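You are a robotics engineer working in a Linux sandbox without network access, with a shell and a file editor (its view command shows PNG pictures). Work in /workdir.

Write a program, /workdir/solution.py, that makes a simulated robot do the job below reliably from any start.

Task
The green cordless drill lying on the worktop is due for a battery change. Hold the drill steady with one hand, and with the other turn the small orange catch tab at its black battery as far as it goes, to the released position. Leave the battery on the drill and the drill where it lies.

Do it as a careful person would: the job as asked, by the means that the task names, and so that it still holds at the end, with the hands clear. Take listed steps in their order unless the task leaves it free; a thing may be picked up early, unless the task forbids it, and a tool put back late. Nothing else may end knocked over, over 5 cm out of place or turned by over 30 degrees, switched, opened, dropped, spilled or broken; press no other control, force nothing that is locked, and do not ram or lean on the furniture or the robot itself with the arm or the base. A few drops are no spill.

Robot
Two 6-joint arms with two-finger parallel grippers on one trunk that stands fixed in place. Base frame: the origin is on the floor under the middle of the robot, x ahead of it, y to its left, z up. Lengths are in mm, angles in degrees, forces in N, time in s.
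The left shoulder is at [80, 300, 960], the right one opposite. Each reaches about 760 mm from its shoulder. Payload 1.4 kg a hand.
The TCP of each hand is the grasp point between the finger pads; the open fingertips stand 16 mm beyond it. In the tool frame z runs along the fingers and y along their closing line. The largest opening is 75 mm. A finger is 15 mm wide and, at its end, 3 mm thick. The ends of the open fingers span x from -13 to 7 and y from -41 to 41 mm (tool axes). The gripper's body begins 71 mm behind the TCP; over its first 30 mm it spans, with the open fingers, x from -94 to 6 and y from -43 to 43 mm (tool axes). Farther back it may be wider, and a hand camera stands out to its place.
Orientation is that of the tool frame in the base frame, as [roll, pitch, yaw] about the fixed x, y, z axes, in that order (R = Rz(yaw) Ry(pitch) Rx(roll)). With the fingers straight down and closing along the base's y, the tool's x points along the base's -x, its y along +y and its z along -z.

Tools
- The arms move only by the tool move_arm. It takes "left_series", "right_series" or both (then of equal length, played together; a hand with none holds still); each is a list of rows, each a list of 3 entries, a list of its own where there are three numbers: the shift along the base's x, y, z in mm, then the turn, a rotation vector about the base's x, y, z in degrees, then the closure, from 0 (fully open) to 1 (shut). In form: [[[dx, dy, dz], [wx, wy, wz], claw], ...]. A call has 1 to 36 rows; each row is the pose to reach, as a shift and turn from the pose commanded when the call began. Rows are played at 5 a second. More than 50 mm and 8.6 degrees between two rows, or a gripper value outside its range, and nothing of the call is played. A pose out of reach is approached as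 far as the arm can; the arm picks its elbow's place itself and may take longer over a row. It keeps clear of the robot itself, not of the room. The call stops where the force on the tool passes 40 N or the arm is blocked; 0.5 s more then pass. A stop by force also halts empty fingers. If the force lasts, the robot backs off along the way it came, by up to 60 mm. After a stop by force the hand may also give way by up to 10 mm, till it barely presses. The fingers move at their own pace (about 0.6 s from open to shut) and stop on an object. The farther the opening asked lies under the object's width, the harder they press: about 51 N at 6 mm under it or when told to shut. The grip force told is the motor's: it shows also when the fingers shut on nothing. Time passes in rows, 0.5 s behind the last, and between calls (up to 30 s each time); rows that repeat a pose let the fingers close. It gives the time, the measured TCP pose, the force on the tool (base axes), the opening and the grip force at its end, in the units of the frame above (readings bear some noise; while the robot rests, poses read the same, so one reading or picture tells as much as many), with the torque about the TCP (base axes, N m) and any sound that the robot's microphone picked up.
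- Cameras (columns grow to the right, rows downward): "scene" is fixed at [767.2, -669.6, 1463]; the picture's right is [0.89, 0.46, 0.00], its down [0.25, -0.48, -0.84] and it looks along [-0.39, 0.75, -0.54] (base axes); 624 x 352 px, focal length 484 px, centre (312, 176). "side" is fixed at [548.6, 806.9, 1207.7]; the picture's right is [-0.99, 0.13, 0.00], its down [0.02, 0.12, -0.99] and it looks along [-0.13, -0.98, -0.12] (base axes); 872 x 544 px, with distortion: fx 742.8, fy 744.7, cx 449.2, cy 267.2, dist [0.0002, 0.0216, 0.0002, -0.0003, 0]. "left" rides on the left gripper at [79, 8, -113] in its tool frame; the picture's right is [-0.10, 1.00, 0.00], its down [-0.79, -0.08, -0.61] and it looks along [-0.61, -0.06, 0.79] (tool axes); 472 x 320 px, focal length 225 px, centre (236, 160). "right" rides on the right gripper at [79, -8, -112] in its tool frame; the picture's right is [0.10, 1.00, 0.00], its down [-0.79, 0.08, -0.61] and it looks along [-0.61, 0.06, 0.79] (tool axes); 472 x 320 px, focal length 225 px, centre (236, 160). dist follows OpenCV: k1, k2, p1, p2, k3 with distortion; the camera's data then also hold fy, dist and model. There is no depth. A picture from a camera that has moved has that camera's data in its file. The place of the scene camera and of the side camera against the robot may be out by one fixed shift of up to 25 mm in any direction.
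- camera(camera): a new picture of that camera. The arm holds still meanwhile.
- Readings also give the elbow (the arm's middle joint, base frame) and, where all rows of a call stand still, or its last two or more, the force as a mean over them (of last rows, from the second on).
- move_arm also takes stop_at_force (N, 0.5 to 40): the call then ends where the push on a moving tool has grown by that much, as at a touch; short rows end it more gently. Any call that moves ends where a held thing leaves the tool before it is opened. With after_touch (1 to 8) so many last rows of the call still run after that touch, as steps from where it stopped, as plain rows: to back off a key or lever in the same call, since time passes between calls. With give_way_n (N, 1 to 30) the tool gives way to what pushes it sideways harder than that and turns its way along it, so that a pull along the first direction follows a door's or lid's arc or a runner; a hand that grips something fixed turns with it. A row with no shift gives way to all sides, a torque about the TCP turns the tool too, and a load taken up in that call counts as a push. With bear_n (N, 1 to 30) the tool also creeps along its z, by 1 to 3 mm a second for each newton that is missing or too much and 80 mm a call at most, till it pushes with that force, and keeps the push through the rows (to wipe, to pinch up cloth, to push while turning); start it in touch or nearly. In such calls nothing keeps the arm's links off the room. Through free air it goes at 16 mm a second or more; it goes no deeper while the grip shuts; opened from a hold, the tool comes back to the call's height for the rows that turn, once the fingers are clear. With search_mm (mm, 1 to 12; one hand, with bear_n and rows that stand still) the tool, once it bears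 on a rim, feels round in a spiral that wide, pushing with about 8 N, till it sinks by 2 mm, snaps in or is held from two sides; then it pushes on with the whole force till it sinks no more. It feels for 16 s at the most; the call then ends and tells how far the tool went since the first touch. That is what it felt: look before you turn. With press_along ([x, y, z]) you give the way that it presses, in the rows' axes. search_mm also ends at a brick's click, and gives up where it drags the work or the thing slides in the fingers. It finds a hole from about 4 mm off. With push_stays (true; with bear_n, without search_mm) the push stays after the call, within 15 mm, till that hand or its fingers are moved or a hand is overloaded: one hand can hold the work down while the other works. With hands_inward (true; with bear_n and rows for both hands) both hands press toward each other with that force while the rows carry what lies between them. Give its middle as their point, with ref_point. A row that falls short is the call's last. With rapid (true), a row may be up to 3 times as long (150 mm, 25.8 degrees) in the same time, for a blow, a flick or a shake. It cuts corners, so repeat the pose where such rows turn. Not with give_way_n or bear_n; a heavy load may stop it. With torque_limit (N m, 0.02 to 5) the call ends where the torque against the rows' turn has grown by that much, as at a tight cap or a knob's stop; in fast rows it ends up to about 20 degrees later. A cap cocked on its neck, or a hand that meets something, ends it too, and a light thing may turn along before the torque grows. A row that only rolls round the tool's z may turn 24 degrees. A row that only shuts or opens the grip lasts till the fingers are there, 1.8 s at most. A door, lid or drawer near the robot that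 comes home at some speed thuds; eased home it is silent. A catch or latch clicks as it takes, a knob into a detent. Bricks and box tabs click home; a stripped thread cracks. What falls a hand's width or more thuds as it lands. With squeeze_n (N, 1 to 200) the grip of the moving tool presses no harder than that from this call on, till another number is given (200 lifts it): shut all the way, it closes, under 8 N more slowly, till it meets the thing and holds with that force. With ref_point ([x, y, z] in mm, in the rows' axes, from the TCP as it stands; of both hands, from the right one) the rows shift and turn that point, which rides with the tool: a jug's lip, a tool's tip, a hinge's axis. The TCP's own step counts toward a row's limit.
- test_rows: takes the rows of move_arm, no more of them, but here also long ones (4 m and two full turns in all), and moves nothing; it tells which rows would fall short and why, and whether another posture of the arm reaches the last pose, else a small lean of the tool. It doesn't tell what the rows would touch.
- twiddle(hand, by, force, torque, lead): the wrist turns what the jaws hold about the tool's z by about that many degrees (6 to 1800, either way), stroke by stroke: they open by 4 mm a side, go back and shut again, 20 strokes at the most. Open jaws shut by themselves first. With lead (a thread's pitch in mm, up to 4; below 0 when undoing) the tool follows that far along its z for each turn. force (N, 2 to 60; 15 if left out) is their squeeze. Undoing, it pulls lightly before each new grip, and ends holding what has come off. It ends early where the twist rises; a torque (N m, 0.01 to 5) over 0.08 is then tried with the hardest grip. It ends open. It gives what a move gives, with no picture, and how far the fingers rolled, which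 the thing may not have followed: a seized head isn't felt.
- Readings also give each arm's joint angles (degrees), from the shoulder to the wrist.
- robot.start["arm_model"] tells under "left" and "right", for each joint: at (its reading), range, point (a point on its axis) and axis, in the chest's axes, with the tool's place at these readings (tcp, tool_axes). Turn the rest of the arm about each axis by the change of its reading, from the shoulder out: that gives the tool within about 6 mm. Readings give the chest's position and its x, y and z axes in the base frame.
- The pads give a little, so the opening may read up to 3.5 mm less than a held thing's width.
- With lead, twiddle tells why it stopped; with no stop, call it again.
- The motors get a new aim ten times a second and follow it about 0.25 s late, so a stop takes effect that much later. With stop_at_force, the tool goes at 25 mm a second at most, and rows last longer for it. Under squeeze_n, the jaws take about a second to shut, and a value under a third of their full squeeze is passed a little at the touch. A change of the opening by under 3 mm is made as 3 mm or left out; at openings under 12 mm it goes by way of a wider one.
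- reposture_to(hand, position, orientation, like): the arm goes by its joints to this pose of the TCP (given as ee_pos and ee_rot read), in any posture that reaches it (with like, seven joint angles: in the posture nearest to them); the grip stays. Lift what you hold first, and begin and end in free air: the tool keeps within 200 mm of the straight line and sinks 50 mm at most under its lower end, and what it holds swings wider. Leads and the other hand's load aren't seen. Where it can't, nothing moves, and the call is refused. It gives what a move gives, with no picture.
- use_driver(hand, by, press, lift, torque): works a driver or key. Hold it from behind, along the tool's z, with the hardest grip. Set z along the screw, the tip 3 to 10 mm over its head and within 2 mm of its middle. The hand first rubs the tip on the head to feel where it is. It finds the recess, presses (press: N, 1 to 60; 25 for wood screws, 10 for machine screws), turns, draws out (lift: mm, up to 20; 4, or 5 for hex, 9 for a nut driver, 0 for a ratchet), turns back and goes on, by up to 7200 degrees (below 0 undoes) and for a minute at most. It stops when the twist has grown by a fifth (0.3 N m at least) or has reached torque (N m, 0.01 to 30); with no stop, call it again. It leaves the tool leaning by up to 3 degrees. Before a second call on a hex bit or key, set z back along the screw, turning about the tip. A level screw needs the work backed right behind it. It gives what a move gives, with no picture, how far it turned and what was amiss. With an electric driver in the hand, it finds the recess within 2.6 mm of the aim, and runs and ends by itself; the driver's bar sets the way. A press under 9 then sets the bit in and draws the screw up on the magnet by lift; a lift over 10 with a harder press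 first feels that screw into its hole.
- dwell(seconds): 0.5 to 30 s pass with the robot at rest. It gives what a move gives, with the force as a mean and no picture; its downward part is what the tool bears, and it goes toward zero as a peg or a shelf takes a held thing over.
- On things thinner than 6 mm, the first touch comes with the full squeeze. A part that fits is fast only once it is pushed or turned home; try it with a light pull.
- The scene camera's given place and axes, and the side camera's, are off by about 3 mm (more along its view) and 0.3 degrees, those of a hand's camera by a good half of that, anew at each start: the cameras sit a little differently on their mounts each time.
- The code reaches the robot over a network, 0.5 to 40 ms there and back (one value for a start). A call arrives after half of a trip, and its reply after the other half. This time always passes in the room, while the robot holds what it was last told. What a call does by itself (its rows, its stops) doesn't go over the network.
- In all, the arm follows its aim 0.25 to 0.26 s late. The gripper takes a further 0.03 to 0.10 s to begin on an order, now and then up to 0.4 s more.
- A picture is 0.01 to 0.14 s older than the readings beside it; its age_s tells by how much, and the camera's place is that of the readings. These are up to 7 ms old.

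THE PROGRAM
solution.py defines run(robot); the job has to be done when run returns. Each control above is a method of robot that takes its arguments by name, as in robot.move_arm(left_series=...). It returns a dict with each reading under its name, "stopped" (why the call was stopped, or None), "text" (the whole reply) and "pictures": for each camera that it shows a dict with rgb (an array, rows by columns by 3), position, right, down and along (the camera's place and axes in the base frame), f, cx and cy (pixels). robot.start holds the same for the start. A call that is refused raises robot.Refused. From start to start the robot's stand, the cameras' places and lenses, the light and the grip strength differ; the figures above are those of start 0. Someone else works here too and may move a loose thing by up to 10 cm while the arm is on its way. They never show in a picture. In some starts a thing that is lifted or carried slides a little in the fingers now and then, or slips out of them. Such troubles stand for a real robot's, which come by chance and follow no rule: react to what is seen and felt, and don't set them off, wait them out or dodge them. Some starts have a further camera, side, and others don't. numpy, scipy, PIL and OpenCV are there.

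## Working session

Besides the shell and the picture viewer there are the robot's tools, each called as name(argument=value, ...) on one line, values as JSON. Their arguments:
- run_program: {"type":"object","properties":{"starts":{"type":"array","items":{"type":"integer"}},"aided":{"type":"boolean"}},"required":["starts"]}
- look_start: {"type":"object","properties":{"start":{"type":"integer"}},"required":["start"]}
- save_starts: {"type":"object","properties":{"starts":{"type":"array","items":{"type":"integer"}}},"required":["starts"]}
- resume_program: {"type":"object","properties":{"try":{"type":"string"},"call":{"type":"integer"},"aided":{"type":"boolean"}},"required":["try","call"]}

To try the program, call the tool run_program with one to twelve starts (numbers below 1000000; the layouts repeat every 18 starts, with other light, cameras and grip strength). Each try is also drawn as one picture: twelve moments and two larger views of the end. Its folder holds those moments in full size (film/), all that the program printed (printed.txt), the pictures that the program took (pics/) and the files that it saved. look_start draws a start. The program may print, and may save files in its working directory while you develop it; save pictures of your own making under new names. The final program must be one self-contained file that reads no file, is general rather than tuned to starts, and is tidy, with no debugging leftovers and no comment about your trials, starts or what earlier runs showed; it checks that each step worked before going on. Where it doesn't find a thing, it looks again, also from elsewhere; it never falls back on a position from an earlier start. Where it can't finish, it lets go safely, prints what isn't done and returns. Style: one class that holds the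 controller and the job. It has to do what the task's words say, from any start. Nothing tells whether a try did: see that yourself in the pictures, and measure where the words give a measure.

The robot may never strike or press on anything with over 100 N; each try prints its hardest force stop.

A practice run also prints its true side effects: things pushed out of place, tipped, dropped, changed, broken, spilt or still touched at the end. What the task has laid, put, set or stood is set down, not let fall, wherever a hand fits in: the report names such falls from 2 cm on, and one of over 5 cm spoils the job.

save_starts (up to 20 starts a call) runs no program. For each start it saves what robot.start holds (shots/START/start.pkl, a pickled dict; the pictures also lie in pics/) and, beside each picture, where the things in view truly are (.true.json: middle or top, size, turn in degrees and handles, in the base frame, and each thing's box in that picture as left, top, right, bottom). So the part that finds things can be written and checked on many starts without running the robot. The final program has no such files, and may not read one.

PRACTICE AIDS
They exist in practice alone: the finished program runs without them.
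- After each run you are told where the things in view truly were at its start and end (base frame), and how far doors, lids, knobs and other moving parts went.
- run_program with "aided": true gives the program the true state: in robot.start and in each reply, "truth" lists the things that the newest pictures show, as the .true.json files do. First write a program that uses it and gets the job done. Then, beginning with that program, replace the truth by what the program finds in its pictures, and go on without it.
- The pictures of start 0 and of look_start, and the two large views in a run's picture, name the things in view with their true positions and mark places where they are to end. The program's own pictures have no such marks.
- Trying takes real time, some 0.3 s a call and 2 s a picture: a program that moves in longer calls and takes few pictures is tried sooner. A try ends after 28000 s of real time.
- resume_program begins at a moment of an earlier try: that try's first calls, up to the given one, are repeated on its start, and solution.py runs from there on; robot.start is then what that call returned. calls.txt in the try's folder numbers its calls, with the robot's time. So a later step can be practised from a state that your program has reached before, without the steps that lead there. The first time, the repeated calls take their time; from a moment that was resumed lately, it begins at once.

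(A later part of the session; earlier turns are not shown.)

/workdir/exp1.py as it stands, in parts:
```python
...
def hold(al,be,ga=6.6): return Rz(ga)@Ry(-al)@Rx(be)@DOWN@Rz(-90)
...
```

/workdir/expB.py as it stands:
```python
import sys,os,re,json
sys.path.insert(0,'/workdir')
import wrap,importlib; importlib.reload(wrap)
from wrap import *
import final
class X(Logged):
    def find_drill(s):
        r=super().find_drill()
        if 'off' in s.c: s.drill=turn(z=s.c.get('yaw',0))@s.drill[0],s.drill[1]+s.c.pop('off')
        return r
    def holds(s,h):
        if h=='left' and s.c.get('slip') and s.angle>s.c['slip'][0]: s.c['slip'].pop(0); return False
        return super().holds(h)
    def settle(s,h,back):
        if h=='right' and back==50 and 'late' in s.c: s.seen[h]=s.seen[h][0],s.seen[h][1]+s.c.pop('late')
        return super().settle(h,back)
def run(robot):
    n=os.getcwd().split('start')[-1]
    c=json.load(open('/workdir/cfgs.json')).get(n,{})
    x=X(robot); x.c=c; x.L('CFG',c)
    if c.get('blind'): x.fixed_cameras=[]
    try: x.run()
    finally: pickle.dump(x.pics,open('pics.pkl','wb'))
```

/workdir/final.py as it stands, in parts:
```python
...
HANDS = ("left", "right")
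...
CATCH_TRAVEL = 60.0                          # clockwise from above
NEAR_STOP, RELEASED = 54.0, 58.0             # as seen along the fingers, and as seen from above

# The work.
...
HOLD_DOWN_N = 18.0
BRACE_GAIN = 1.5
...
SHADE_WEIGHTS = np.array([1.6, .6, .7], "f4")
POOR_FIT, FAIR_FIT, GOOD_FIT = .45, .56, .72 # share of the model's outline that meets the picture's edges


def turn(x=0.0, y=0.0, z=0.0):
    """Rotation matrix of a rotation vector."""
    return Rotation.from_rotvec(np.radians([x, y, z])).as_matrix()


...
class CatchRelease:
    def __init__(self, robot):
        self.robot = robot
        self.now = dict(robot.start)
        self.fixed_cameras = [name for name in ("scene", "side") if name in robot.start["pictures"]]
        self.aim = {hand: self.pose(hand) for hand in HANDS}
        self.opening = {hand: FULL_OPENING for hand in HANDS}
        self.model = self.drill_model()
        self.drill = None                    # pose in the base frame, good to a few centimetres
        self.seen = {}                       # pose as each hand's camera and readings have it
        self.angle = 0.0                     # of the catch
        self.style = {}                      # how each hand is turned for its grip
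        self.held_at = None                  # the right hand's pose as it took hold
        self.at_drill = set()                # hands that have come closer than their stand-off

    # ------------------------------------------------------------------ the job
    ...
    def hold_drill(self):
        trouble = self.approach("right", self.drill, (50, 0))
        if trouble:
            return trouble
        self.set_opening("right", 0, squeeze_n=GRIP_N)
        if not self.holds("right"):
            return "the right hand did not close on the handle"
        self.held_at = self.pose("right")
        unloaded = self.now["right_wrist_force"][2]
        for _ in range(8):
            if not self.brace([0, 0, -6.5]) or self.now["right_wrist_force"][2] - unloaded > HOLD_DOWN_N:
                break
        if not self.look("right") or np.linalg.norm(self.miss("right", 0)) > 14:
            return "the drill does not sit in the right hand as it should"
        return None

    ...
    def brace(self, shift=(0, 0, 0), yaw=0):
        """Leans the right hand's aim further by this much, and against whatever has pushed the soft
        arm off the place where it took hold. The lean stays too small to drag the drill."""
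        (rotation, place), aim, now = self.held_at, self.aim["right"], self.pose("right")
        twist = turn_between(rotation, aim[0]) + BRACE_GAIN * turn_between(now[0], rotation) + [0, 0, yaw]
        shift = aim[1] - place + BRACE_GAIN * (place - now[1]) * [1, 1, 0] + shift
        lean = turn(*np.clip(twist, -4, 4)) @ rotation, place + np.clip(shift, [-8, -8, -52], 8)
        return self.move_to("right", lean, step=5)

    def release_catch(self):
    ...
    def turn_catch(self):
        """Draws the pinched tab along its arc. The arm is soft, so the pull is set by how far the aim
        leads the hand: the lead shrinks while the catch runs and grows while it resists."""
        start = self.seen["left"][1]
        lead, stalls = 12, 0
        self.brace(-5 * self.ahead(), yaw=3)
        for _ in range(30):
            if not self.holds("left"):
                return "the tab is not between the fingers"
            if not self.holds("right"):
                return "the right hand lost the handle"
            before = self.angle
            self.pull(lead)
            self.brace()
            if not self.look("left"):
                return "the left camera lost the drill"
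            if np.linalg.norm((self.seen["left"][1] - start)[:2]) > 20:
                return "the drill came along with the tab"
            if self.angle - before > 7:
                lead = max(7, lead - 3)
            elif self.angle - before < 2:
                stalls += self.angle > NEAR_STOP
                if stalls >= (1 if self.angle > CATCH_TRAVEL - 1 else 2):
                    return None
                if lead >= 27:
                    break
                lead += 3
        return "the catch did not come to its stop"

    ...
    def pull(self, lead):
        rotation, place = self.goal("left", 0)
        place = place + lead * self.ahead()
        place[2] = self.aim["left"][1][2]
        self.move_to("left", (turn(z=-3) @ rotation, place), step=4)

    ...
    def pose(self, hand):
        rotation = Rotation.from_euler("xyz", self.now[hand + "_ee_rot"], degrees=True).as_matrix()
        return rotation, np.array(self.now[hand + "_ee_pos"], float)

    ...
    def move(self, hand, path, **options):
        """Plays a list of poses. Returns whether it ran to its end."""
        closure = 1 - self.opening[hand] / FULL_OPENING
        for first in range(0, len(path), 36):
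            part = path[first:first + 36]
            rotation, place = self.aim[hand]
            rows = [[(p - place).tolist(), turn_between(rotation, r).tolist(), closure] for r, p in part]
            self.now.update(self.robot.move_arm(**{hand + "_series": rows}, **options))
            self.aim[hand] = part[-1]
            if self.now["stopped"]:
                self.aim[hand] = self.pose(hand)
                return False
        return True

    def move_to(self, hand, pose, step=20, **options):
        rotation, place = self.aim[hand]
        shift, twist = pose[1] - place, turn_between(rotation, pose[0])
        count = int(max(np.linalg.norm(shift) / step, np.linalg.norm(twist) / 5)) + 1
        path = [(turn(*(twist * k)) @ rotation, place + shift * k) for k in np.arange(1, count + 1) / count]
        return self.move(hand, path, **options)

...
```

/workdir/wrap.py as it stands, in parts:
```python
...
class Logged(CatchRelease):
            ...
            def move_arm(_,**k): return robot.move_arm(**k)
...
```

```bash
cd /workdir && cat tr.py; ls runs; for r in runs/012* runs/013*; do echo $r; python3 tr.py $r | tail -12; done
```

```text
import sys,re
# one line per pull: left err/F/w, right err/F, truth
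L=open(sys.argv[1]+'/log.txt').read().split('\n'); on=False
for l in L:
    if 'hold_drill' in l: on=True
    if not on or 'settle' in l or 'style' in l or 'park' in l or 'approach' in l: continue
    l=re.sub(r' \| other.*\] ',' ',l); l=re.sub(r' +',' ',l).replace('[ ','[').replace(', ',' ')
    if l.startswith('LOOK'):
        m=re.search(r'phi (\S+) \[(\S+?)[ \]].*TRUE (.*)',l); print(' @',m[1],m[2],m[3].replace('.0 ',' ').replace('.0]',']'),end='')
    else:
        l=re.sub(r't\d+\.\d \[.*?\] err','',l); l=re.sub(r'(\d)\.\d?(?=[ \]])',r'\1',l)
        print(('' if ' brace' in l and 'pull' in last else '\n')+l.replace('brace','').replace('pull l','P'),end='')
    last=l
print()
002_start2
003_start0
004_start0
005_start0
006_start1
006_start2
006_start3
006_start4
006_start5
006_start6
006_start7
006_start8
007_start7
008_start3
008_start7
009_start3
009_start7
010_start3
010_start7
011_start10
011_start11
011_start12
011_start13
011_start14
011_start15
011_start16
011_start9
012_start17
012_start18
012_start19
012_start20
013_start17
013_start18
013_start20
runs/012_start17

runs/012_start18
 P  [2 7 3] [0 -1 0] F [-9 2 -0] w 21 17   r  [10 -6 41 ] [0 -5 -3 ] F [2 1 12] w 50 26  @ 57.2 0.67 [566 -32 948] 56.9 yaw 16.8 spk [670 -41]
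 P  [2 9 3] [0 -0 0] F [-3 3 0] w 21 18   r  [10 -7 41 ] [0 -5 -2] F [2 1 12] w 50 25  @ 59.7 0.68 [566 -32 948] 60 yaw 16.8 spk [671 -42]
 P  [1 11 2] [0 -0 0] F [-13 6 0] w 21 17   r  [10 -8 41 ] [0 -5 -2] F [2 0 13] w 50 25  @ 59.5 0.64 [566 -32 948] 60 yaw 16.8 spk [671 -42]
 let_go l  [0 1 0 ] [-0 -0 -0] F [-0 1 0] w 21 16 
 let_go l  [0 1 -0] [-0 -0 -0] F [3 -0 0] w 38 0 
 let_go l  [1 -1 -8] [0 0 0] F [9 -2 0] w 38 0 
 let_go l  [1 -2 -5] [0 0 -0 ] F [12 -1 1] w 38 0 
 let_go r  [0 -2 2] [-0 -0 -0] F [-3 -1 0] w 50 25 
 let_go r  [0 -3 2] [-0 -0 -0] F [-0 -0 -0] w 75 0 
 let_go r  [-0 0 -9] [-0 1 -0 ] F [-6 -2 -4] w 75 0 
 let_go r  [0 1 -4] [-0 0 -0] F [3 2 0] w 75 0  @ 59.9 0.89 [566 -32 948] 60 yaw 16.8 spk [673 -45]

runs/012_start19
 P  [-2 4 -2] [0 -0 -0 ] F [-10 3 0] w 20 14   r  [8 6 42] [4 -4 -3] F [1 2 14] w 49 27  @ 34.9 0.84 [510 -29 948] 34.9 yaw 19.9 spk [620 -41]
 P  [-1 5 -2] [0 0 0] F [-10 3 0] w 20 14   r  [8 6 42] [4 -4 -3] F [2 1 14] w 49 27  @ 40.2 0.81 [510 -29 948] 40 yaw 19.9 spk [620 -41]
 P  [-0 5 -2] [0 -0 0] F [-8 3 0] w 20 14   r  [8 7 42] [4 -4 -3] F [1 0 14] w 49 27  @ 45.9 0.75 [510 -29 948] 46.4 yaw 19.9 spk [620 -41]
 let_go l  [0 1 0 ] [0 -0 0] F [1 -0 0] w 20 15 
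 let_go l  [0 1 0 ] [0 -0 0] F [2 -0 0] w 38 0 
 let_go l  [2 -0 -3] [0 0 0] F [4 -2 -0] w 38 0 
 let_go l  [2 -1 -1] [0 -0 -0] F [5 -2 0] w 38 0  @ 59.6 0.79 [510 -28 948] 59.9 yaw 19.9 spk [620 -41]
 let_go r  [0 -0 3] [0 -0 -0] F [4 0 1] w 49 27 
 let_go r  [0 -0 3] [0 -0 -0] F [-0 -1 -1] w 75 0 
 let_go r  [0 1 -4] [-0 0 -0] F [-1 -0 -1] w 75 0 
 let_go r  [-0 -0 -4] [-0 1 -0 ] F [-1 -0 -0] w 75 0  @ 59.8 0.88 [510 -28 948] 59.9 yaw 19.9 spk [620 -41]

runs/012_start20
 P  [2 7 0] [0 -1 0] F [-6 2 0] w 22 15   r  [10 -0 39] [1 -5 -0] F [1 -0 12] w 50 27  @ 57.5 0.67 [518 19 948] 57.3 yaw 16.8 spk [620 9]
 P  [2 9 0] [0 -0 0] F [-14 5 -0] w 22 16   r  [10 -0 39] [1 -5 0] F [-5 -4 8] w 51 27  @ 59.9 0.73 [518 19 948] 60 yaw 16.8 spk [621 7]
 P  [1 10 1 ] [0 -0 0] F [-12 4 -0] w 22 16   r  [11 -2 39] [1 -5 0] F [2 1 13] w 51 27  @ 60.4 0.69 [518 18 948] 60 yaw 16.8 spk [622 7]
 let_go l  [0 1 0] [0 -0 -0] F [-1 1 0] w 22 16 
 let_go l  [0 1 -0] [0 0 -0] F [-1 0 -0] w 38 0 
 let_go l  [2 -1 -7] [0 0 0] F [3 -1 -0] w 38 0 
 let_go l  [2 -1 -5 ] [0 0 0] F [3 -1 -1] w 38 0 
 let_go r  [0 -0 1] [0 -0 -0 ] F [2 1 0] w 50 26 
 let_go r  [1 -0 1] [0 -0 -0 ] F [2 1 1] w 74 0 
 let_go r  [-0 0 -6] [-0 0 -0 ] F [6 5 2] w 74 0 
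 let_go r  [1 1 -5 ] [0 0 0] F [-1 -1 -3] w 74 0  @ 59.8 0.89 [518 18 948] 60 yaw 16.8 spk [623 4]

runs/013_start17
 P  [1 6 -7] [1 -0 1] F [-6 2 -1] w 20 13   r  [5 5 49] [4 -4 -2] F [2 1 15] w 48 37  @ 55.1 0.79 [512 20 948] 54.6 yaw 18.6 spk [620 9]
 P  [2 7 -8] [1 -0 1] F [-11 3 0] w 20 14   r  [5 5 49] [4 -4 -1] F [1 0 17] w 48 39  @ 59.8 0.76 [512 20 948] 59.5 yaw 18.6 spk [620 9]
 P  [7 10 -3] [1 -1 2] F [0 0 0] w 0 32 stopped in row 2 (left hand): the held thing left the tool; the commanded pose is now the measured one  r  [5 2 52] [5 -4 -2] F [1 -0 0] w 48 38 stopped in row 1 (left hand): the held thing left the tool; the commanded pose is now the measured one @ 60.0 0.68 [512 19 948] 60 yaw 18.6 spk [623 7]
 let_go l  [0 0 -0] [-0 0 -0] F [-1 0 -0] w 0 31 
 let_go l  [0 0 -0] [0 0 0] F [-2 0 0] w 38 0 
 let_go l  [2 -2 -6] [0 0 0] F [5 -1 -0] w 38 0 
 let_go l  [3 -2 -3] [0 0 0] F [7 -0 0] w 38 0 
 let_go r  [-0 0 0 ] [-0 -0 0] F [1 0 1] w 48 38 
 let_go r  [-0 0 0 ] [0 0 0] F [2 0 1] w 74 0 
 let_go r  [0 -0 -1] [-0 -0 -0] F [-6 -4 -4] w 74 0 
 let_go r  [1 2 -5] [-0 0 -0 ] F [2 1 1] w 74 0  @ 59.8 0.83 [512 19 948] 60 yaw 18.6 spk [626 3]

runs/013_start18
 P  [1 7 -0] [0 -0 0] F [-5 4 -0] w 22 16   r  [9 -8 48] [0 -5 -3] F [2 0 16] w 49 42  @ 55.1 0.71 [562 -31 950] 55.7 yaw 18.1 spk [670 -41]
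 P  [1 8 -0] [0 -0 0] F [-9 5 -0] w 22 17   r  [9 -8 48] [0 -5 -3] F [1 0 16] w 49 42  @ 59.3 0.68 [562 -31 950] 60 yaw 18.1 spk [670 -41]
 P  [-0 11 -0] [0 1 0] F [-17 7 -0] w 22 17   r  [9 -8 48] [0 -5 -3] F [2 0 15] w 49 42  @ 60.0 0.64 [562 -31 950] 60 yaw 18.1 spk [670 -41]
 let_go l  [0 1 0] [-0 -0 -0] F [3 1 -0] w 22 16 
 let_go l  [0 1 3] [-0 -0 -0] F [-7 1 -0] w 38 0 
 let_go l  [2 -2 -7] [0 0 0] F [7 -2 -0] w 38 0 
 let_go l  [2 -1 -5 ] [0 0 0 ] F [6 -0 1] w 38 0 
 let_go r  [0 -1 3] [-0 -0 -0] F [8 3 6] w 49 42 
 let_go r  [0 -2 3] [-0 -0 -0] F [-0 -0 -0] w 75 0 
 let_go r  [-0 -0 -7] [-0 0 -0] F [-3 -2 -3] w 75 0 
 let_go r  [0 1 -5] [-0 0 0] F [7 4 4] w 75 0  @ 60.1 0.91 [562 -31 948] 60 yaw 18.1 spk [670 -41]

runs/013_start20
 P  [1 8 3] [0 -1 -0 ] F [-4 2 -1] w 22 19   r  [9 -7 49 ] [1 -5 -4 ] F [-0 -2 14] w 50 41  @ 53.3 0.69 [517 19 948] 54.2 yaw 16.8 spk [620 9]
 P  [2 8 3] [0 -1 0 ] F [-7 2 -0] w 22 16   r  [9 -7 49 ] [1 -5 -3] F [3 1 16] w 50 41  @ 59.4 0.74 [517 19 948] 59.6 yaw 16.8 spk [620 9]
 P  [-0 12 3] [0 -0 0] F [-13 5 0] w 22 16   r  [9 -8 48] [1 -5 -3] F [0 -1 14] w 50 41  @ 60.3 0.71 [517 19 948] 60 yaw 16.8 spk [620 9]
 let_go l  [0 1 0] [0 -0 -0] F [4 0 0] w 22 16 
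 let_go l  [0 1 0 ] [0 -0 0 ] F [1 -0 0] w 37 0 
 let_go l  [0 -1 -8] [0 0 0] F [9 0 -0] w 37 0 
 let_go l  [3 -2 -4] [0 0 0 ] F [5 -0 0] w 37 0 
 let_go r  [0 -1 2] [0 -0 -0] F [4 2 2] w 50 41 
 let_go r  [1 -1 2] [0 -0 -0 ] F [1 0 1] w 75 0 
 let_go r  [-0 0 -6] [-0 0 -0 ] F [0 0 -2] w 75 0 
 let_go r  [0 0 -4] [0 0 0] F [0 -1 -1] w 75 0  @ 60.0 0.89 [517 19 948] 60 yaw 16.8 spk [622 7]
```

```bash
cd /workdir && grep -n -B4 -A3 "held thing left" runs/013_start17/log.txt | cut -c1-260; grep -l "stopped" runs/*/log.txt; cat runs/013_start17/printed.txt
```

```text
85-LOOK 22 left True [508.1   7.5 946.5] [ 2.1 -7.1 -2.3] phi 55.1 [0.79, 0.78] TRUE [512.0, 20.0, 948.0] 54.6 yaw 18.6 spk [620.0, 9.0]
86-  pull l t78.5 [555.6  42.6 952. ] err [ 2.3  7.5 -8.4] [ 1.9 -0.1  1.7] F [-11.6, 3.1, 0.2] w 20.4 14.2 | other [469.6 -34.  961.5] [1.0, 1.4, 17.2] 
87-  brace r t79.2 [469.6 -34.  961.5] err [ 5.2  5.  49.1] [ 4.7 -4.3 -1.9] F [1.3, 0.8, 17.0] w 48.7 39.1 | other [555.6  42.7 952.3] [-6.3, 1.9, 0.8] 
88-LOOK 23 left True [508.4   7.6 945.9] [ 2.1 -7.  -2.4] phi 59.8 [0.76, 0.76] TRUE [512.0, 20.0, 948.0] 59.5 yaw 18.6 spk [620.0, 9.0]
89:  pull l t82.1 [563.5  41.4 956.5] err [ 7.9 10.3 -3.9] [ 1.5 -1.1  2.5] F [0.2, 0.0, 0.6] w 0.0 32.2 | other [469.5 -34.7 964.3] [1.0, 0.8, 1.0] stopped in row 2 (left hand): the held thing left the tool; the commanded pose is now the measured one
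90:  brace r t83.2 [469.7 -35.1 964.6] err [ 5.2  2.8 52.2] [ 5.1 -4.4 -2.3] F [1.2, -0.1, 0.2] w 48.7 38.7 | other [563.7  41.9 956.4] [0.7, 0.0, 0.4] stopped in row 1 (left hand): the held thing left the tool; the commanded pose is now the measured one
91-LOOK 24 left True [509.3   8.7 944.3] [ 2.1 -6.7 -2.4] phi 60.0 [0.68, 0.67] TRUE [512.0, 19.0, 948.0] 60.0 yaw 18.6 spk [623.0, 7.0]
92-  let_go l t84.2 [563.9  42.3 956.3] err [ 0.2  0.4 -0.1] [-0.  0. -0.] F [-1.3, 0.5, -0.5] w 0.0 31.8 | other [469.7 -35.1 964.5] [0.5, 0.6, -0.4] 
93-  let_go l t86.1 [563.8  42.6 955.5] err [ 0.1  0.7 -0.9] [0.1 0.3 0.1] F [-2.4, 0.8, 0.0] w 38.0 0.1 | other [469.7 -35.1 964.5] [0.2, -0.8, 0.4] 
runs/006_start1/log.txt
runs/006_start3/log.txt
runs/006_start5/log.txt
runs/006_start6/log.txt
runs/007_start7/log.txt
runs/008_start3/log.txt
runs/009_start3/log.txt
runs/009_start7/log.txt
runs/013_start17/log.txt
Done: the catch is at its released stop, and the hands are clear.
```

```bash
cd /workdir && grep -h -B1 "stopped" runs/00[6-9]*/log.txt | cut -c1-330 | head -50
```

```text
left cmd [558.2   6.4 943.1] err [5.1 3.8 6.7] [-0.  -1.5  1.4] F [-0.2, -0.5, -0.3] [-0.02, -0.02, 0.07] w 0.0 42.5 stopped in row 3 (left hand): the held thing left the tool; the commanded pose is now the measured one []
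--

left cmd [603.6  12.6 956.2] err [5.3 5.1 7.4] [ 0.1 -1.2  1.4] F [0.8, 0.5, 0.7] [0.04, 0.03, 0.03] w 0.0 15.8 stopped in row 3 (left hand): the held thing left the tool; the commanded pose is now the measured one []
--

left cmd [551.9  51.8 964.2] err [6.5 3.7 5.5] [ 0.2 -1.4  1.7] F [0.1, 0.9, -0.1] [0.01, 0.02, 0.04] w 0.7 0.0 stopped in row 3 (left hand): the held thing left the tool; the commanded pose is now the measured one []
--

left cmd [620.    0.3 950.7] err [-0.6  2.1  6.7] [-0.2 -0.4 -0.1] F [-5.9, 1.6, 0.5] [0.02, -0.06, 0.1] w 4.2 0.0 stopped in row 3 (left hand): the held thing left the tool; the commanded pose is now the measured one []
--
LOOK 29 left True [513.8 -27.8 951. ] [ 1.  -0.9  0.3] phi 59.6 [0.75, 0.76] TRUE [508.0, -28.0, 953.0] 60.0 yaw 21.2 spk [620.0, -41.0]
  pull l t77.7 [565.9  11.3 953.8] err [0.9 3.2 5. ] F [0.9, 0.4, 0.2] w 0.0 41.3 | other [469.7 -95.4 949.9] [-0.2, -0.8, 19.5] stopped in row 1 (left hand): the held thing left the tool; the commanded pose is now the measured one
--
  let_go l t83.7 [ 493.3   61.9 1031.9] err [ 2.9 -2.5 -1.4] F [6.2, -1.9, -0.3] w 38.1 0.1 | other [469.7 -95.4 949.9] [-0.5, -1.3, 20.1] 
  let_go r t84.6 [472.7 -94.8 947.2] err [ 3.8 -0.2 -2.9] F [-3.5, -2.6, 0.3] w 69.1 0.1 | other [ 493.4   61.6 1031.8] [0.0, -0.7, -0.2] stopped in row 1 (right hand): the force on the tool passed its limit at 40 N (the readings are from after the stop); the commanded pose is now the measured one
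--
LOOK 26 left True [568.4 -33.3 956. ] [-2.   0.7 -6.1] phi 60.0 [0.76, 0.8] TRUE [570.0, -37.0, 948.0] 60.0 yaw 15.0 spk [674.0, -44.0]
  pull l t68.3 [624.4  -1.4 960.5] err [ 7.4 12.8  1.7] F [0.3, -0.1, -0.9] w 0.0 17.6 | other [526.9 -96.5 950.9] [0.7, -0.7, 1.0] stopped in row 2 (left hand): the held thing left the tool; the commanded pose is now the measured one
--
LOOK 20 left True [559.4 -26.3 960.7] [-0.7 -3.1 -2.5] phi 60.2 [0.82, 0.83] TRUE [561.0, -30.0, 954.0] 60.0 yaw 18.8 spk [670.0, -41.0]
  pull l t63.6 [613.8   9.7 966.8] err [ 8.8 11.5  7.6] F [3.4, -1.2, 0.4] w 0.0 4.1 | other [521.9 -92.9 956.2] [0.3, 1.7, 20.8] stopped in row 3 (left hand): the held thing left the tool; the commanded pose is now the measured one
--
  let_go r t120.8 [524.  -93.2 956.5] err [ 0.2 -0.2 -0.2] F [-6.5, -1.6, 17.1] w 50.2 42.8 | other [ 544.6   65.2 1034.9] [4.3, -1.8, 0.1] 
  let_go r t121.7 [529.3 -92.1 948.4] err [ 5.5  0.9 -8.3] F [7.2, 4.2, 3.3] w 70.0 0.1 | other [ 544.6   64.6 1034.6] [-0.9, 0.1, -0.2] stopped in row 1 (right hand): the force on the tool passed its limit at 40 N (the readings are from after the stop); the commanded pose is now the measured one
--
  let_go r t424.0 [522.5 -95.4 954.4] err [ 0.4 -1.1  0.4] F [-0.2, 1.3, 19.0] w 51.0 40.4 | other [ 562.2   54.4 1030.8] [5.9, -2.0, 1.2] 
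  let_go r t424.8 [526.  -95.8 948.7] err [ 3.9 -1.5 -5.3] F [-4.3, -2.6, -1.0] w 68.0 0.1 | other [ 562.2   53.9 1030.4] [0.4, 0.4, 0.2] stopped in row 1 (right hand): the force on the tool passed its limit at 40 N (the readings are from after the stop); the commanded pose is now the measured one
--
  let_go r t84.3 [473.6 -95.8 948.6] err [ 0.8 -0.9 -0.2] F [-9.2, -4.3, 15.5] w 51.8 28.3 | other [ 512.5   58.1 1026.2] [3.9, -1.7, 0.0] 
  let_go r t85.1 [475.9 -96.8 945.3] err [ 3.1 -1.9 -3.5] F [8.3, 2.9, 2.8] w 71.3 0.0 | other [ 512.6   58.  1026.1] [-0.5, -0.4, 1.7] stopped in row 1 (right hand): the force on the tool passed its limit at 40 N (the readings are from after the stop); the commanded pose is now the measured one
```

```bash
cd /workdir && grep -n "push_stays" *.py | cut -c1-200; for r in 007_start7 008_start3 009_start3 009_start7; do echo == $r; grep -h "CFG" runs/$r/log.txt; grep -h -B3 -A1 "held thing left" runs/$r/log.txt | grep -v LOOK | cut -c1-190; done; ls runs/009_start3; grep -n "push_stays\|bear_n" runs/00[789]*/calls.txt | cut -c1-200 | head
```

```text
== 007_start7
  pull l t75.3 [557.2  17.2 953. ] err [-5.4  6.6  4.2] F [-9.8, 6.5, 0.0] w 20.5 12.6 | other [469.7 -95.5 949.8] [-0.9, -0.5, 19.2] 
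  pull l t77.7 [565.9  11.3 953.8] err [0.9 3.2 5. ] F [0.9, 0.4, 0.2] w 0.0 41.3 | other [469.7 -95.4 949.9] [-0.2, -0.8, 19.5] stopped in row 1 (left hand): the held thing left the tool; t
== 008_start3
  pull l t66.0 [616.4   3.3 955.1] err [ 1.8 12.9 -3.7] F [-11.5, 7.3, 0.3] w 20.7 14.8 | other [526.7 -95.6 949.3] [-1.7, -3.8, 5.5] 
  pull l t68.3 [624.4  -1.4 960.5] err [ 7.4 12.8  1.7] F [0.3, -0.1, -0.9] w 0.0 17.6 | other [526.9 -96.5 950.9] [0.7, -0.7, 1.0] stopped in row 2 (left hand): the held thing left the tool
== 009_start3
CFG {'bear': 20, 'grip': 45} /workdir/runs/009_start3
  pull l t61.3 [604.2  13.8 964.1] err [4.4 7.  4.9] F [-11.1, 4.3, -0.2] w 20.9 14.2 | other [521.6 -92.5 956.4] [-1.7, -0.9, 18.8] 
  pull l t63.6 [613.8   9.7 966.8] err [ 8.8 11.5  7.6] F [3.4, -1.2, 0.4] w 0.0 4.1 | other [521.9 -92.9 956.2] [0.3, 1.7, 20.8] stopped in row 3 (left hand): the held thing left the tool; 
== 009_start7
CFG {'bear': 20, 'grip': 28} /workdir/runs/009_start7
calls.txt
film
film.png
log.txt
pics
pics.pkl
printed.txt
solution.py
```

```bash
cd /workdir && cut -c1-110 runs/013_start18/calls.txt | sed -n 1,50p; sed -n 1,48p runs/013_start18/log.txt | cut -c1-150
```

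```text
1 2.0 s move_arm
2 3.9 s move_arm
3 3.9 s camera
4 9.3 s move_arm
5 9.4 s camera
6 12.8 s move_arm
7 13.5 s move_arm
8 13.6 s camera
9 16.3 s move_arm
10 16.3 s camera
11 17.2 s move_arm
12 17.9 s move_arm
13 18.7 s move_arm
14 18.7 s camera
15 21.2 s move_arm
16 22.2 s move_arm
17 23.1 s move_arm
18 24.0 s move_arm
19 24.9 s move_arm
20 25.9 s move_arm
21 26.8 s move_arm
22 27.7 s move_arm
23 28.7 s move_arm
24 28.7 s camera
25 33.0 s move_arm
26 33.1 s camera
27 36.6 s move_arm
28 36.6 s camera
29 38.9 s move_arm
30 39.6 s move_arm
31 40.4 s move_arm
32 41.1 s move_arm
33 41.1 s camera
34 42.8 s move_arm
35 43.5 s move_arm
36 43.5 s camera
37 46.5 s move_arm
38 47.4 s move_arm
39 48.6 s move_arm
40 49.3 s move_arm
41 49.3 s camera
42 50.5 s move_arm
43 51.2 s move_arm
44 51.2 s camera
45 52.4 s move_arm
46 53.1 s move_arm
47 53.1 s camera
48 54.3 s move_arm
49 55.1 s move_arm
50 55.1 s camera
CFG {}
  park l t2.0 [ 291.6  299.5 1107.2] err [ 1.7 -0.4 -2.9] [-0.1  0.1 -0.1] F [-1.3, 0.1, -4.5] w 75.0 0.0 | other [ 306.7 -298.7  884.6] [-1.1, 0.2, 0
  park r t3.9 [ 291.1 -298.8 1107.2] err [ 1.2  1.3 -2.9] [-0.   0.3  0.2] F [-2.1, 1.1, -4.6] w 75.0 0.0 | other [ 291.6  299.7 1107.3] [-0.5, -0.7, 
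SURVEY 0 scene True [578.3 -32.6 950.7] [0.9] TRUE [559.0, -28.0, 948.0] 0.0 yaw 19.9 spk None
style right (15, 5) True
  approach r t9.3 [ 515.  -119.3 1064.7] err [-1.4 -3.4  1.4] [-0.1 -0.3 -0.6] F [-7.6, -3.3, -5.2] w 75.0 0.1 | other [ 291.7  299.7 1107.6] [0.8, 0.
LOOK 1 right True [560.3 -26.8 956.2] [ 1.3 -0.7 -1.8] phi 0.0 [0.89, 0.89, 0.89] TRUE [559.0, -28.0, 948.0] 0.0 yaw 19.9 spk [670.0, -41.0]
style right (15, 5) True
  settle r t12.8 [ 507.6  -97.3 1012.8] err [-0.3 -1.9  5.4] [ 0.5 -0.6  0.2] F [-0.7, -1.2, -0.1] w 75.0 0.0 | other [ 291.7  299.7 1107.7] [0.2, 0.0
  settle r t13.5 [ 507.1  -99.6 1005.5] err [-1.2 -0.7  2.1] [ 0.1  0.1 -0.1] F [0.1, -0.4, 0.4] w 75.0 0.1 | other [ 291.7  299.5 1107.6] [-1.4, 0.1,
LOOK 2 right True [560.4 -29.9 955.8] [ 1.2 -0.5 -2.1] phi 0.0 [0.91] TRUE [559.0, -28.0, 948.0] 0.0 yaw 19.9 spk [670.0, -41.0]
  settle r t16.3 [518.3 -92.7 961.5] err [-1.4 -1.9  2.8] [ 0.  -0.3  0. ] F [-10.3, -5.1, -4.0] w 75.0 0.1 | other [ 291.7  299.5 1107.7] [-0.1, -0.7
LOOK 3 right True [559.7 -28.5 953.9] [ 1.  -0.2 -2.2] phi 0.0 [0.85] TRUE [559.0, -28.0, 948.0] 0.0 yaw 19.9 spk [670.0, -41.0]
  settle r t17.2 [517.8 -91.  961.8] err [-1.3 -2.7  5.2] [ 0.3 -0.7  0.2] F [-3.0, -1.8, 0.0] w 75.0 0.2 | other [ 291.7  299.5 1107.7] [0.5, -0.1, -
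  settle r t17.9 [518.6 -89.6 956.2] err [-0.4 -2.2  2. ] [-0.  -0.   0.3] F [-7.2, -3.4, -3.1] w 75.0 0.0 | other [ 291.7  299.5 1107.8] [-0.1, -0.4,
  settle r t18.7 [517.8 -90.  959.2] err [-0.3 -2.1 -0.2] [-0.2  0.   0.3] F [-8.9, -5.4, -3.6] w 75.0 0.2 | other [ 291.7  299.5 1107.8] [-0.2, -1.0,
LOOK 4 right True [558.8 -27.  954.9] [ 1.1 -0.3 -2.1] phi 0.0 [0.81] TRUE [559.0, -28.0, 948.0] 0.0 yaw 19.9 spk [670.0, -41.0]
  hold_drill r t21.2 [517.1 -90.7 960.3] err [-1.  -2.8  0.9] [-0.5  0.2  0.9] F [-2.3, -2.8, 0.4] w 49.5 41.2 | other [ 291.7  299.5 1107.9] [-0.3, 0
  brace r t22.2 [517.2 -90.7 960.3] err [-0.9 -2.8  7.4] [-0.3 -0.2  0.9] F [8.5, 3.2, 7.8] w 49.5 40.8 | other [ 291.7  299.5 1107.9] [0.0, 0.2, -1.6
  brace r t23.1 [517.  -90.8 960. ] err [-0.9 -2.9 13.6] [ 0.1 -1.   0.8] F [4.3, 2.0, 7.1] w 49.5 40.6 | other [ 291.7  299.5 1108. ] [-0.9, 0.0, -1.
  brace r t24.0 [517.1 -90.7 959.1] err [-1.  -3.  19.2] [ 0.4 -1.6  0.7] F [-5.5, -3.3, 2.7] w 49.5 41.4 | other [ 291.7  299.5 1108. ] [0.1, 0.5, -1
  brace r t24.9 [517.1 -90.4 958.8] err [-1.  -2.7 25.4] [ 0.5 -2.   0.7] F [-4.8, -2.7, 5.8] w 49.5 40.2 | other [ 291.7  299.6 1108. ] [1.2, 0.0, -1
  brace r t25.9 [517.4 -90.7 958.5] err [-0.7 -2.5 31.6] [ 0.6 -2.3  0.6] F [0.5, 0.1, 11.0] w 49.5 40.8 | other [ 291.7  299.6 1108.1] [0.3, 0.8, -0.
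  brace r t26.8 [517.3 -91.1 958.2] err [-0.3 -2.9 37.8] [ 0.8 -2.9  0.6] F [-3.7, -1.9, 10.5] w 49.5 40.7 | other [ 291.7  299.6 1108.1] [0.1, -0.2, 
  brace r t27.7 [517.4 -90.7 958. ] err [ 0.1 -3.1 44.1] [ 1.2 -3.6  0.5] F [1.2, -1.3, 15.7] w 49.5 40.9 | other [ 291.7  299.6 1108.1] [0.0, 0.0, -1
  brace r t28.7 [517.7 -90.5 957.2] err [ 0.8 -2.9 48.9] [ 1.3 -3.8  0.4] F [-5.9, -3.6, 12.2] w 49.5 40.8 | other [ 291.7  299.5 1108.3] [-0.1, 0.3, 
LOOK 5 right True [557.7 -27.9 953.8] [ 1.9 -0.5 -2.1] phi 0.0 [0.83] TRUE [559.0, -28.0, 950.0] 0.0 yaw 19.9 spk [670.0, -41.0]
style left (-66, -88) True
  approach l t33.0 [ 479.1   77.1 1039.3] err [1.2 2.6 4.6] [ 0.3 -0.8  0.4] F [0.9, 0.6, 2.5] w 36.0 0.1 | other [517.8 -90.6 957.2] [-5.6, -2.4, 12.
LOOK 6 left True [559.3 -35.2 949.4] [ 0.5 -0.7 -3.2] phi 0.2 [0.92, 0.97, 0.99, 0.98] TRUE [559.0, -28.0, 950.0] -0.0 yaw 19.3 spk [670.0, -41.0]
style left (-66, -88) True
  settle l t36.6 [508.7  50.5 990.7] err [-1.9  1.8  1.5] [-0.1  0.3 -0. ] F [-6.3, 2.5, -0.6] w 36.0 0.0 | other [517.8 -90.6 957.2] [-5.8, -3.0, 13.
LOOK 7 left True [559.7 -34.7 951.7] [ 0.4 -2.1 -1.9] phi 0.1 [0.93, 0.95] TRUE [559.0, -28.0, 950.0] 0.0 yaw 19.3 spk [670.0, -41.0]
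  settle l t38.9 [532.4  37.2 963.1] err [-3.8  2.5 -0. ] [ 0.1  0.4 -0.3] F [-4.5, 2.1, 0.9] w 36.0 0.0 | other [517.8 -90.6 957.2] [-5.6, -3.1, 13.5
  settle l t39.6 [535.3  36.  965.8] err [-2.8  2.   1.2] [-0.  -0.1 -0.3] F [-5.2, 2.4, -0.3] w 36.0 0.0 | other [517.8 -90.6 957.2] [-4.8, -3.0, 13.
  settle l t40.4 [535.2  36.1 965.8] err [-1.9  1.6  2.4] [-0.  -0.1 -0.3] F [-2.3, 1.6, 2.1] w 36.0 0.1 | other [517.8 -90.6 957.2] [-4.8, -2.7, 13.1
  settle l t41.1 [535.5  36.1 966.2] err [-0.8  1.2  4. ] [-0.1 -0.3 -0.3] F [0.7, 0.3, 2.5] w 36.0 0.0 | other [517.8 -90.6 957.2] [-5.6, -2.8, 12.3]
LOOK 8 left True [558.6 -33.6 950.7] [ 0.7 -2.3 -1.4] phi 0.1 [0.93, 0.92] TRUE [559.0, -28.0, 950.0] -0.0 yaw 19.3 spk [670.0, -41.0]
  settle l t42.8 [547.   21.2 952.5] err [-1.4  1.   2.5] [ 0.  -0.2 -0.3] F [1.4, 0.7, 1.0] w 36.0 0.0 | other [517.8 -90.6 957.2] [-3.1, -1.8, 11.9]
  settle l t43.5 [547.1  21.3 952.9] err [-1.8  1.  -1.1] [ 0.  -0.2 -0.3] F [-2.1, 1.2, -1.3] w 36.0 0.0 | other [517.8 -90.6 957.2] [-5.9, -2.9, 13.
LOOK 9 left True [557.7 -33.7 951.2] [ 0.7 -2.4 -1.3] phi 0.3 [0.94, 0.95] TRUE [559.0, -28.0, 950.0] 0.0 yaw 19.3 spk [670.0, -41.0]
  release_catch l t46.5 [547.1  22.1 951.5] err [-1.8  1.8 -2.5] [ 0.4  0.3 -0.1] F [-1.7, 1.4, -0.3] w 20.7 11.9 | other [517.9 -90.6 957.2] [-4.0, -
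  brace r t47.4 [517.5 -90.2 957.2] err [ 6.8 -2.2 48.9] [ 1.5 -4.8 -1.7] F [3.2, 3.0, 16.2] w 49.8 41.8 | other [547.1  22.  951.8] [-2.3, 1.1, -0.9]
  pull l t48.6 [551.5  23.  951.4] err [-7.3  1.  -2.6] [ 0.8  0.7 -1.1] F [-9.0, 3.9, -0.2] w 20.7 12.4 | other [517.5 -90.3 957.2] [2.0, 1.2, 16.4] 
  brace r t49.3 [517.2 -90.2 957.1] err [ 7.1 -1.6 48.8] [ 1.7 -5.1 -0.2] F [-3.0, -2.5, 12.4] w 49.8 42.4 | other [551.5  23.  951.7] [-8.2, 3.6, -0.
LOOK 10 left True [559.  -33.2 951.6] [ 0.6 -2.7 -1.5] phi 4.7 [0.97, 0.97] TRUE [559.0, -29.0, 950.0] 4.2 yaw 19.3 spk [670.0, -41.0]
  pull l t50.5 [554.   22.5 951.6] err [-10.3   0.4  -2.4] [ 0.5  0.9 -1.6] F [-11.1, 3.8, 0.1] w 20.7 12.6 | other [517.4 -90.4 957.1] [-3.4, -2.4, 1
  brace r t51.2 [517.4 -90.4 957.1] err [ 7.8 -1.3 48.8] [ 1.8 -5.3  0.4] F [-2.0, -2.1, 13.7] w 49.8 42.4 | other [554.   22.5 951.7] [-9.2, 3.1, 0.9
```

```bash
cd /workdir && cat > solution.py <<'EOF'
def run(robot):
    def show(tag,r): print(tag,r['stopped'],'R',r['right_ee_pos'],r['right_wrist_force'],'L',r['left_ee_pos'],r['left_wrist_force'])
    show('start',{**robot.start,'stopped':None})
    c=1-36/75
    r=robot.move_arm(left_series=[[[-8*k,0,0],[0,0,0],c] for k in (1,2,3)],stop_at_force=0.5); show('a',r)
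    r=robot.dwell(seconds=1); show('dwell',r)
EOF
```

```text
(no output)
```

resume_program(try="013_start18", call=25, aided=true)

```text
start 18: the program ran to its end; ended at 35 s after 2 calls; force stops 0; side effects: driver drill is still touched; picture: runs/014_start18/film.png
truly, at the start (base frame, mm): cordless drill middle [557.0, -109.0, 948.0], turned 177.0 degrees; cordless drill battery catch middle [548.0, 6.0, 948.0], turned to 0.0 degrees (shut 0.0, open 60.0); hex key middle [435.0, -178.0, 922.0], turned -80.0 degrees; spanner middle [445.0, -512.0, 924.0], turned -96.0 degrees; audio jack middle [578.0, 198.0, 926.0], turned -70.0 degrees; boring bit middle [612.0, 326.0, 931.0], turned -90.0 degrees; glue gun power switch middle [608.0, -359.0, 982.0], turned to -7.0 degrees (shut -7.0, open 7.0); cordless drill trigger middle [569.0, -117.0, 948.0], slid to -0.0 (shut 0.0, open 8.0); clear bit tray middle [640.0, 312.0, 940.0], turned -90.0 degrees; boring bit middle [640.0, 326.0, 933.0], turned -90.0 degrees; glue gun middle [648.0, -391.0, 948.0], turned 34.0 degrees; drill battery middle [506.0, -16.0, 948.0], turned -156.0 degrees; boring bit middle [668.0, 326.0, 934.0], turned -90.0 degrees; safety goggles middle [560.0, -591.0, 957.0], turned -90.0 degrees; cordless drill chuck middle [669.0, -128.0, 948.0], turned to -0.0 degrees (shut 0.0, open 360.0)
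truly, at the end (base frame, mm): cordless drill middle [556.0, -110.0, 950.0], turned 18.0 degrees; cordless drill battery catch middle [548.0, 5.0, 950.0], turned to -0.0 degrees (shut 0.0, open 60.0); cordless drill trigger middle [568.0, -117.0, 950.0], slid to -0.0 (shut 0.0, open 8.0); drill battery middle [506.0, -16.0, 949.0], turned 18.0 degrees; hex key middle [435.0, -178.0, 922.0], turned -80.0 degrees; cordless drill chuck middle [668.0, -130.0, 952.0], turned to -0.1 degrees (shut 0.0, open 360.0); oak cube speaker middle [670.0, -41.0, 965.0], turned -102.0 degrees; audio jack middle [578.0, 198.0, 926.0], turned -70.0 degrees; glue gun power switch middle [608.0, -359.0, 982.0], turned to -7.0 degrees (shut -7.0, open 7.0); boring bit middle [612.0, 326.0, 931.0], turned -90.0 degrees; clear bit tray middle [640.0, 312.0, 940.0], turned -90.0 degrees; glue gun middle [648.0, -391.0, 948.0], turned 34.0 degrees; boring bit middle [640.0, 326.0, 933.0], turned -90.0 degrees; boring bit middle [668.0, 326.0, 934.0], turned -90.0 degrees; spanner middle [445.0, -512.0, 924.0], turned -96.0 degrees; film capacitor middle [949.0, -40.0, 943.0], turned -71.0 degrees
truly, parts that move: cordless drill battery catch turns from 0 (shut) to 60 (open) degrees: 0 at the start, 0 to 0 on the way, -0 at the end; glue gun power switch turns from -7 (shut) to 7 (open) degrees: -7 at the start, -7 to -7 on the way, -7 at the end; cordless drill trigger slides from 0 (shut) to 8 (open) mm: -0 at the start, -0 to -0 on the way, -0 at the end; cordless drill chuck turns from 0 (shut) to 360 (open) degrees: -0 at the start, -0.1 to -0 on the way, -0.1 at the end; drill press chuck guard turns from 0 (shut) to 85 (open) degrees: 0 at the start, 0 to 0 on the way, 0 at the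 end
start None R [517.6, -90.7, 957.3] [-5.0, -3.1, 12.3] L [479.1, 77.4, 1039.4] [0.6, 0.6, 2.4]
a stopped in row 1 (left hand): the force on the tool changed by as much as was asked; the commanded pose now lies on the row's line, as far along as the tool got R [517.3, -91.8, 960.4] [0.3, 0.6, 1.2] L [477.7, 77.2, 1036.8] [-2.0, 0.5, -1.3]
dwell None R [517.3, -91.7, 960.5] [0.9, 0.1, 0.0] L [477.7, 77.2, 1036.9] [-1.5, 1.0, -0.4]
```

```bash
cd /workdir && cp final.py final_v3.py && python3 - <<'EOF'
s=open('final.py').read()
def rep(a,b):
    global s
    assert s.count(a)==1,a
    s=s.replace(a,b)
rep('''        self.held_at = None                  # the right hand's pose as it took hold
''','''        self.held_at = None                  # the right hand's pose as it took hold
        self.press_depth = 0.0               # how far under that pose it aims, to bear down
''')
rep('''        for _ in range(8):
            if not self.brace([0, 0, -6.5]) or self.now["right_wrist_force"][2] - unloaded > HOLD_DOWN_N:
                break
''','''        for depth in np.linspace(6.5, 52, 8):
            self.press_depth = depth
            if not self.brace() or self.now["right_wrist_force"][2] - unloaded > HOLD_DOWN_N:
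                break
''')
rep('''        """Leans the right hand's aim further by this much, and against whatever has pushed the soft
        arm off the place where it took hold. The lean stays too small to drag the drill."""
''','''        """Bears down with the right hand, and leans its aim by this much more and against whatever has
        pushed the soft arm off the place where it took hold. The lean is too small to drag the drill."""
''')
rep('''        shift = aim[1] - place + BRACE_GAIN * (place - now[1]) * [1, 1, 0] + shift
        lean = turn(*np.clip(twist, -4, 4)) @ rotation, place + np.clip(shift, [-8, -8, -52], 8)
        return self.move_to("right", lean, step=5)
''','''        shift = np.clip(aim[1] - place + BRACE_GAIN * (place - now[1]) + shift, -8, 8)
        shift[2] = -self.press_depth
        return self.move_to("right", (turn(*np.clip(twist, -4, 4)) @ rotation, place + shift), step=5)
''')
rep('''            self.pull(lead)
''','''            self.pull(min(lead, 9) if before > AT_STOP else lead)
''')
rep('''                if stalls >= (1 if self.angle > CATCH_TRAVEL - 1 else 2):
''','''                if stalls >= (1 if self.angle > AT_STOP else 2):
''')
rep('''NEAR_STOP, RELEASED = 54.0, 58.0             # as seen along the fingers, and as seen from above
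''','''NEAR_STOP, AT_STOP = 54.0, 59.0              # as seen along the fingers
RELEASED = 58.0                              # as seen from above
''')
rep('''            if self.now["stopped"]:
                self.aim[hand] = self.pose(hand)
                return False
''','''            if self.now["stopped"]:          # a stop leaves both hands aiming at where they are
                self.aim = {each: self.pose(each) for each in HANDS}
                return False
''')
rep('''POOR_FIT, FAIR_FIT, GOOD_FIT = .45, .56, .72 # share of the model's outline that meets the picture's edges
''','''
# Share of the model's outline that meets edges in the picture.
POOR_FIT, FAIR_FIT, GOOD_FIT = .45, .56, .72
''')
open('final.py','w').write(s)
EOF
echo '{"101":{"slip":[30]}}' > cfgs.json; cp expB.py solution.py; awk 'length>115' final.py; python3 -m pyflakes final.py 2>&1 | head
```

```text
            for start in self.search(view, expected, (span, span), step, range(-8, 9, 4), range(-30, 31, 10), keep=3):
                scores = np.concatenate([self.match(view, image, points[:count], shades[:count], shifts[k:k + 4000])
        grid = np.stack(np.meshgrid(*[np.arange(a.min() - 4 * step, a.max() + 4 * step, step) for a in flat.T]), -1)
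            return [(x, -132 + r * np.cos(a), r * np.sin(a)) for x, r in profile for a in np.arange(24) * np.pi / 12]
python3.13: No module named pyflakes
```

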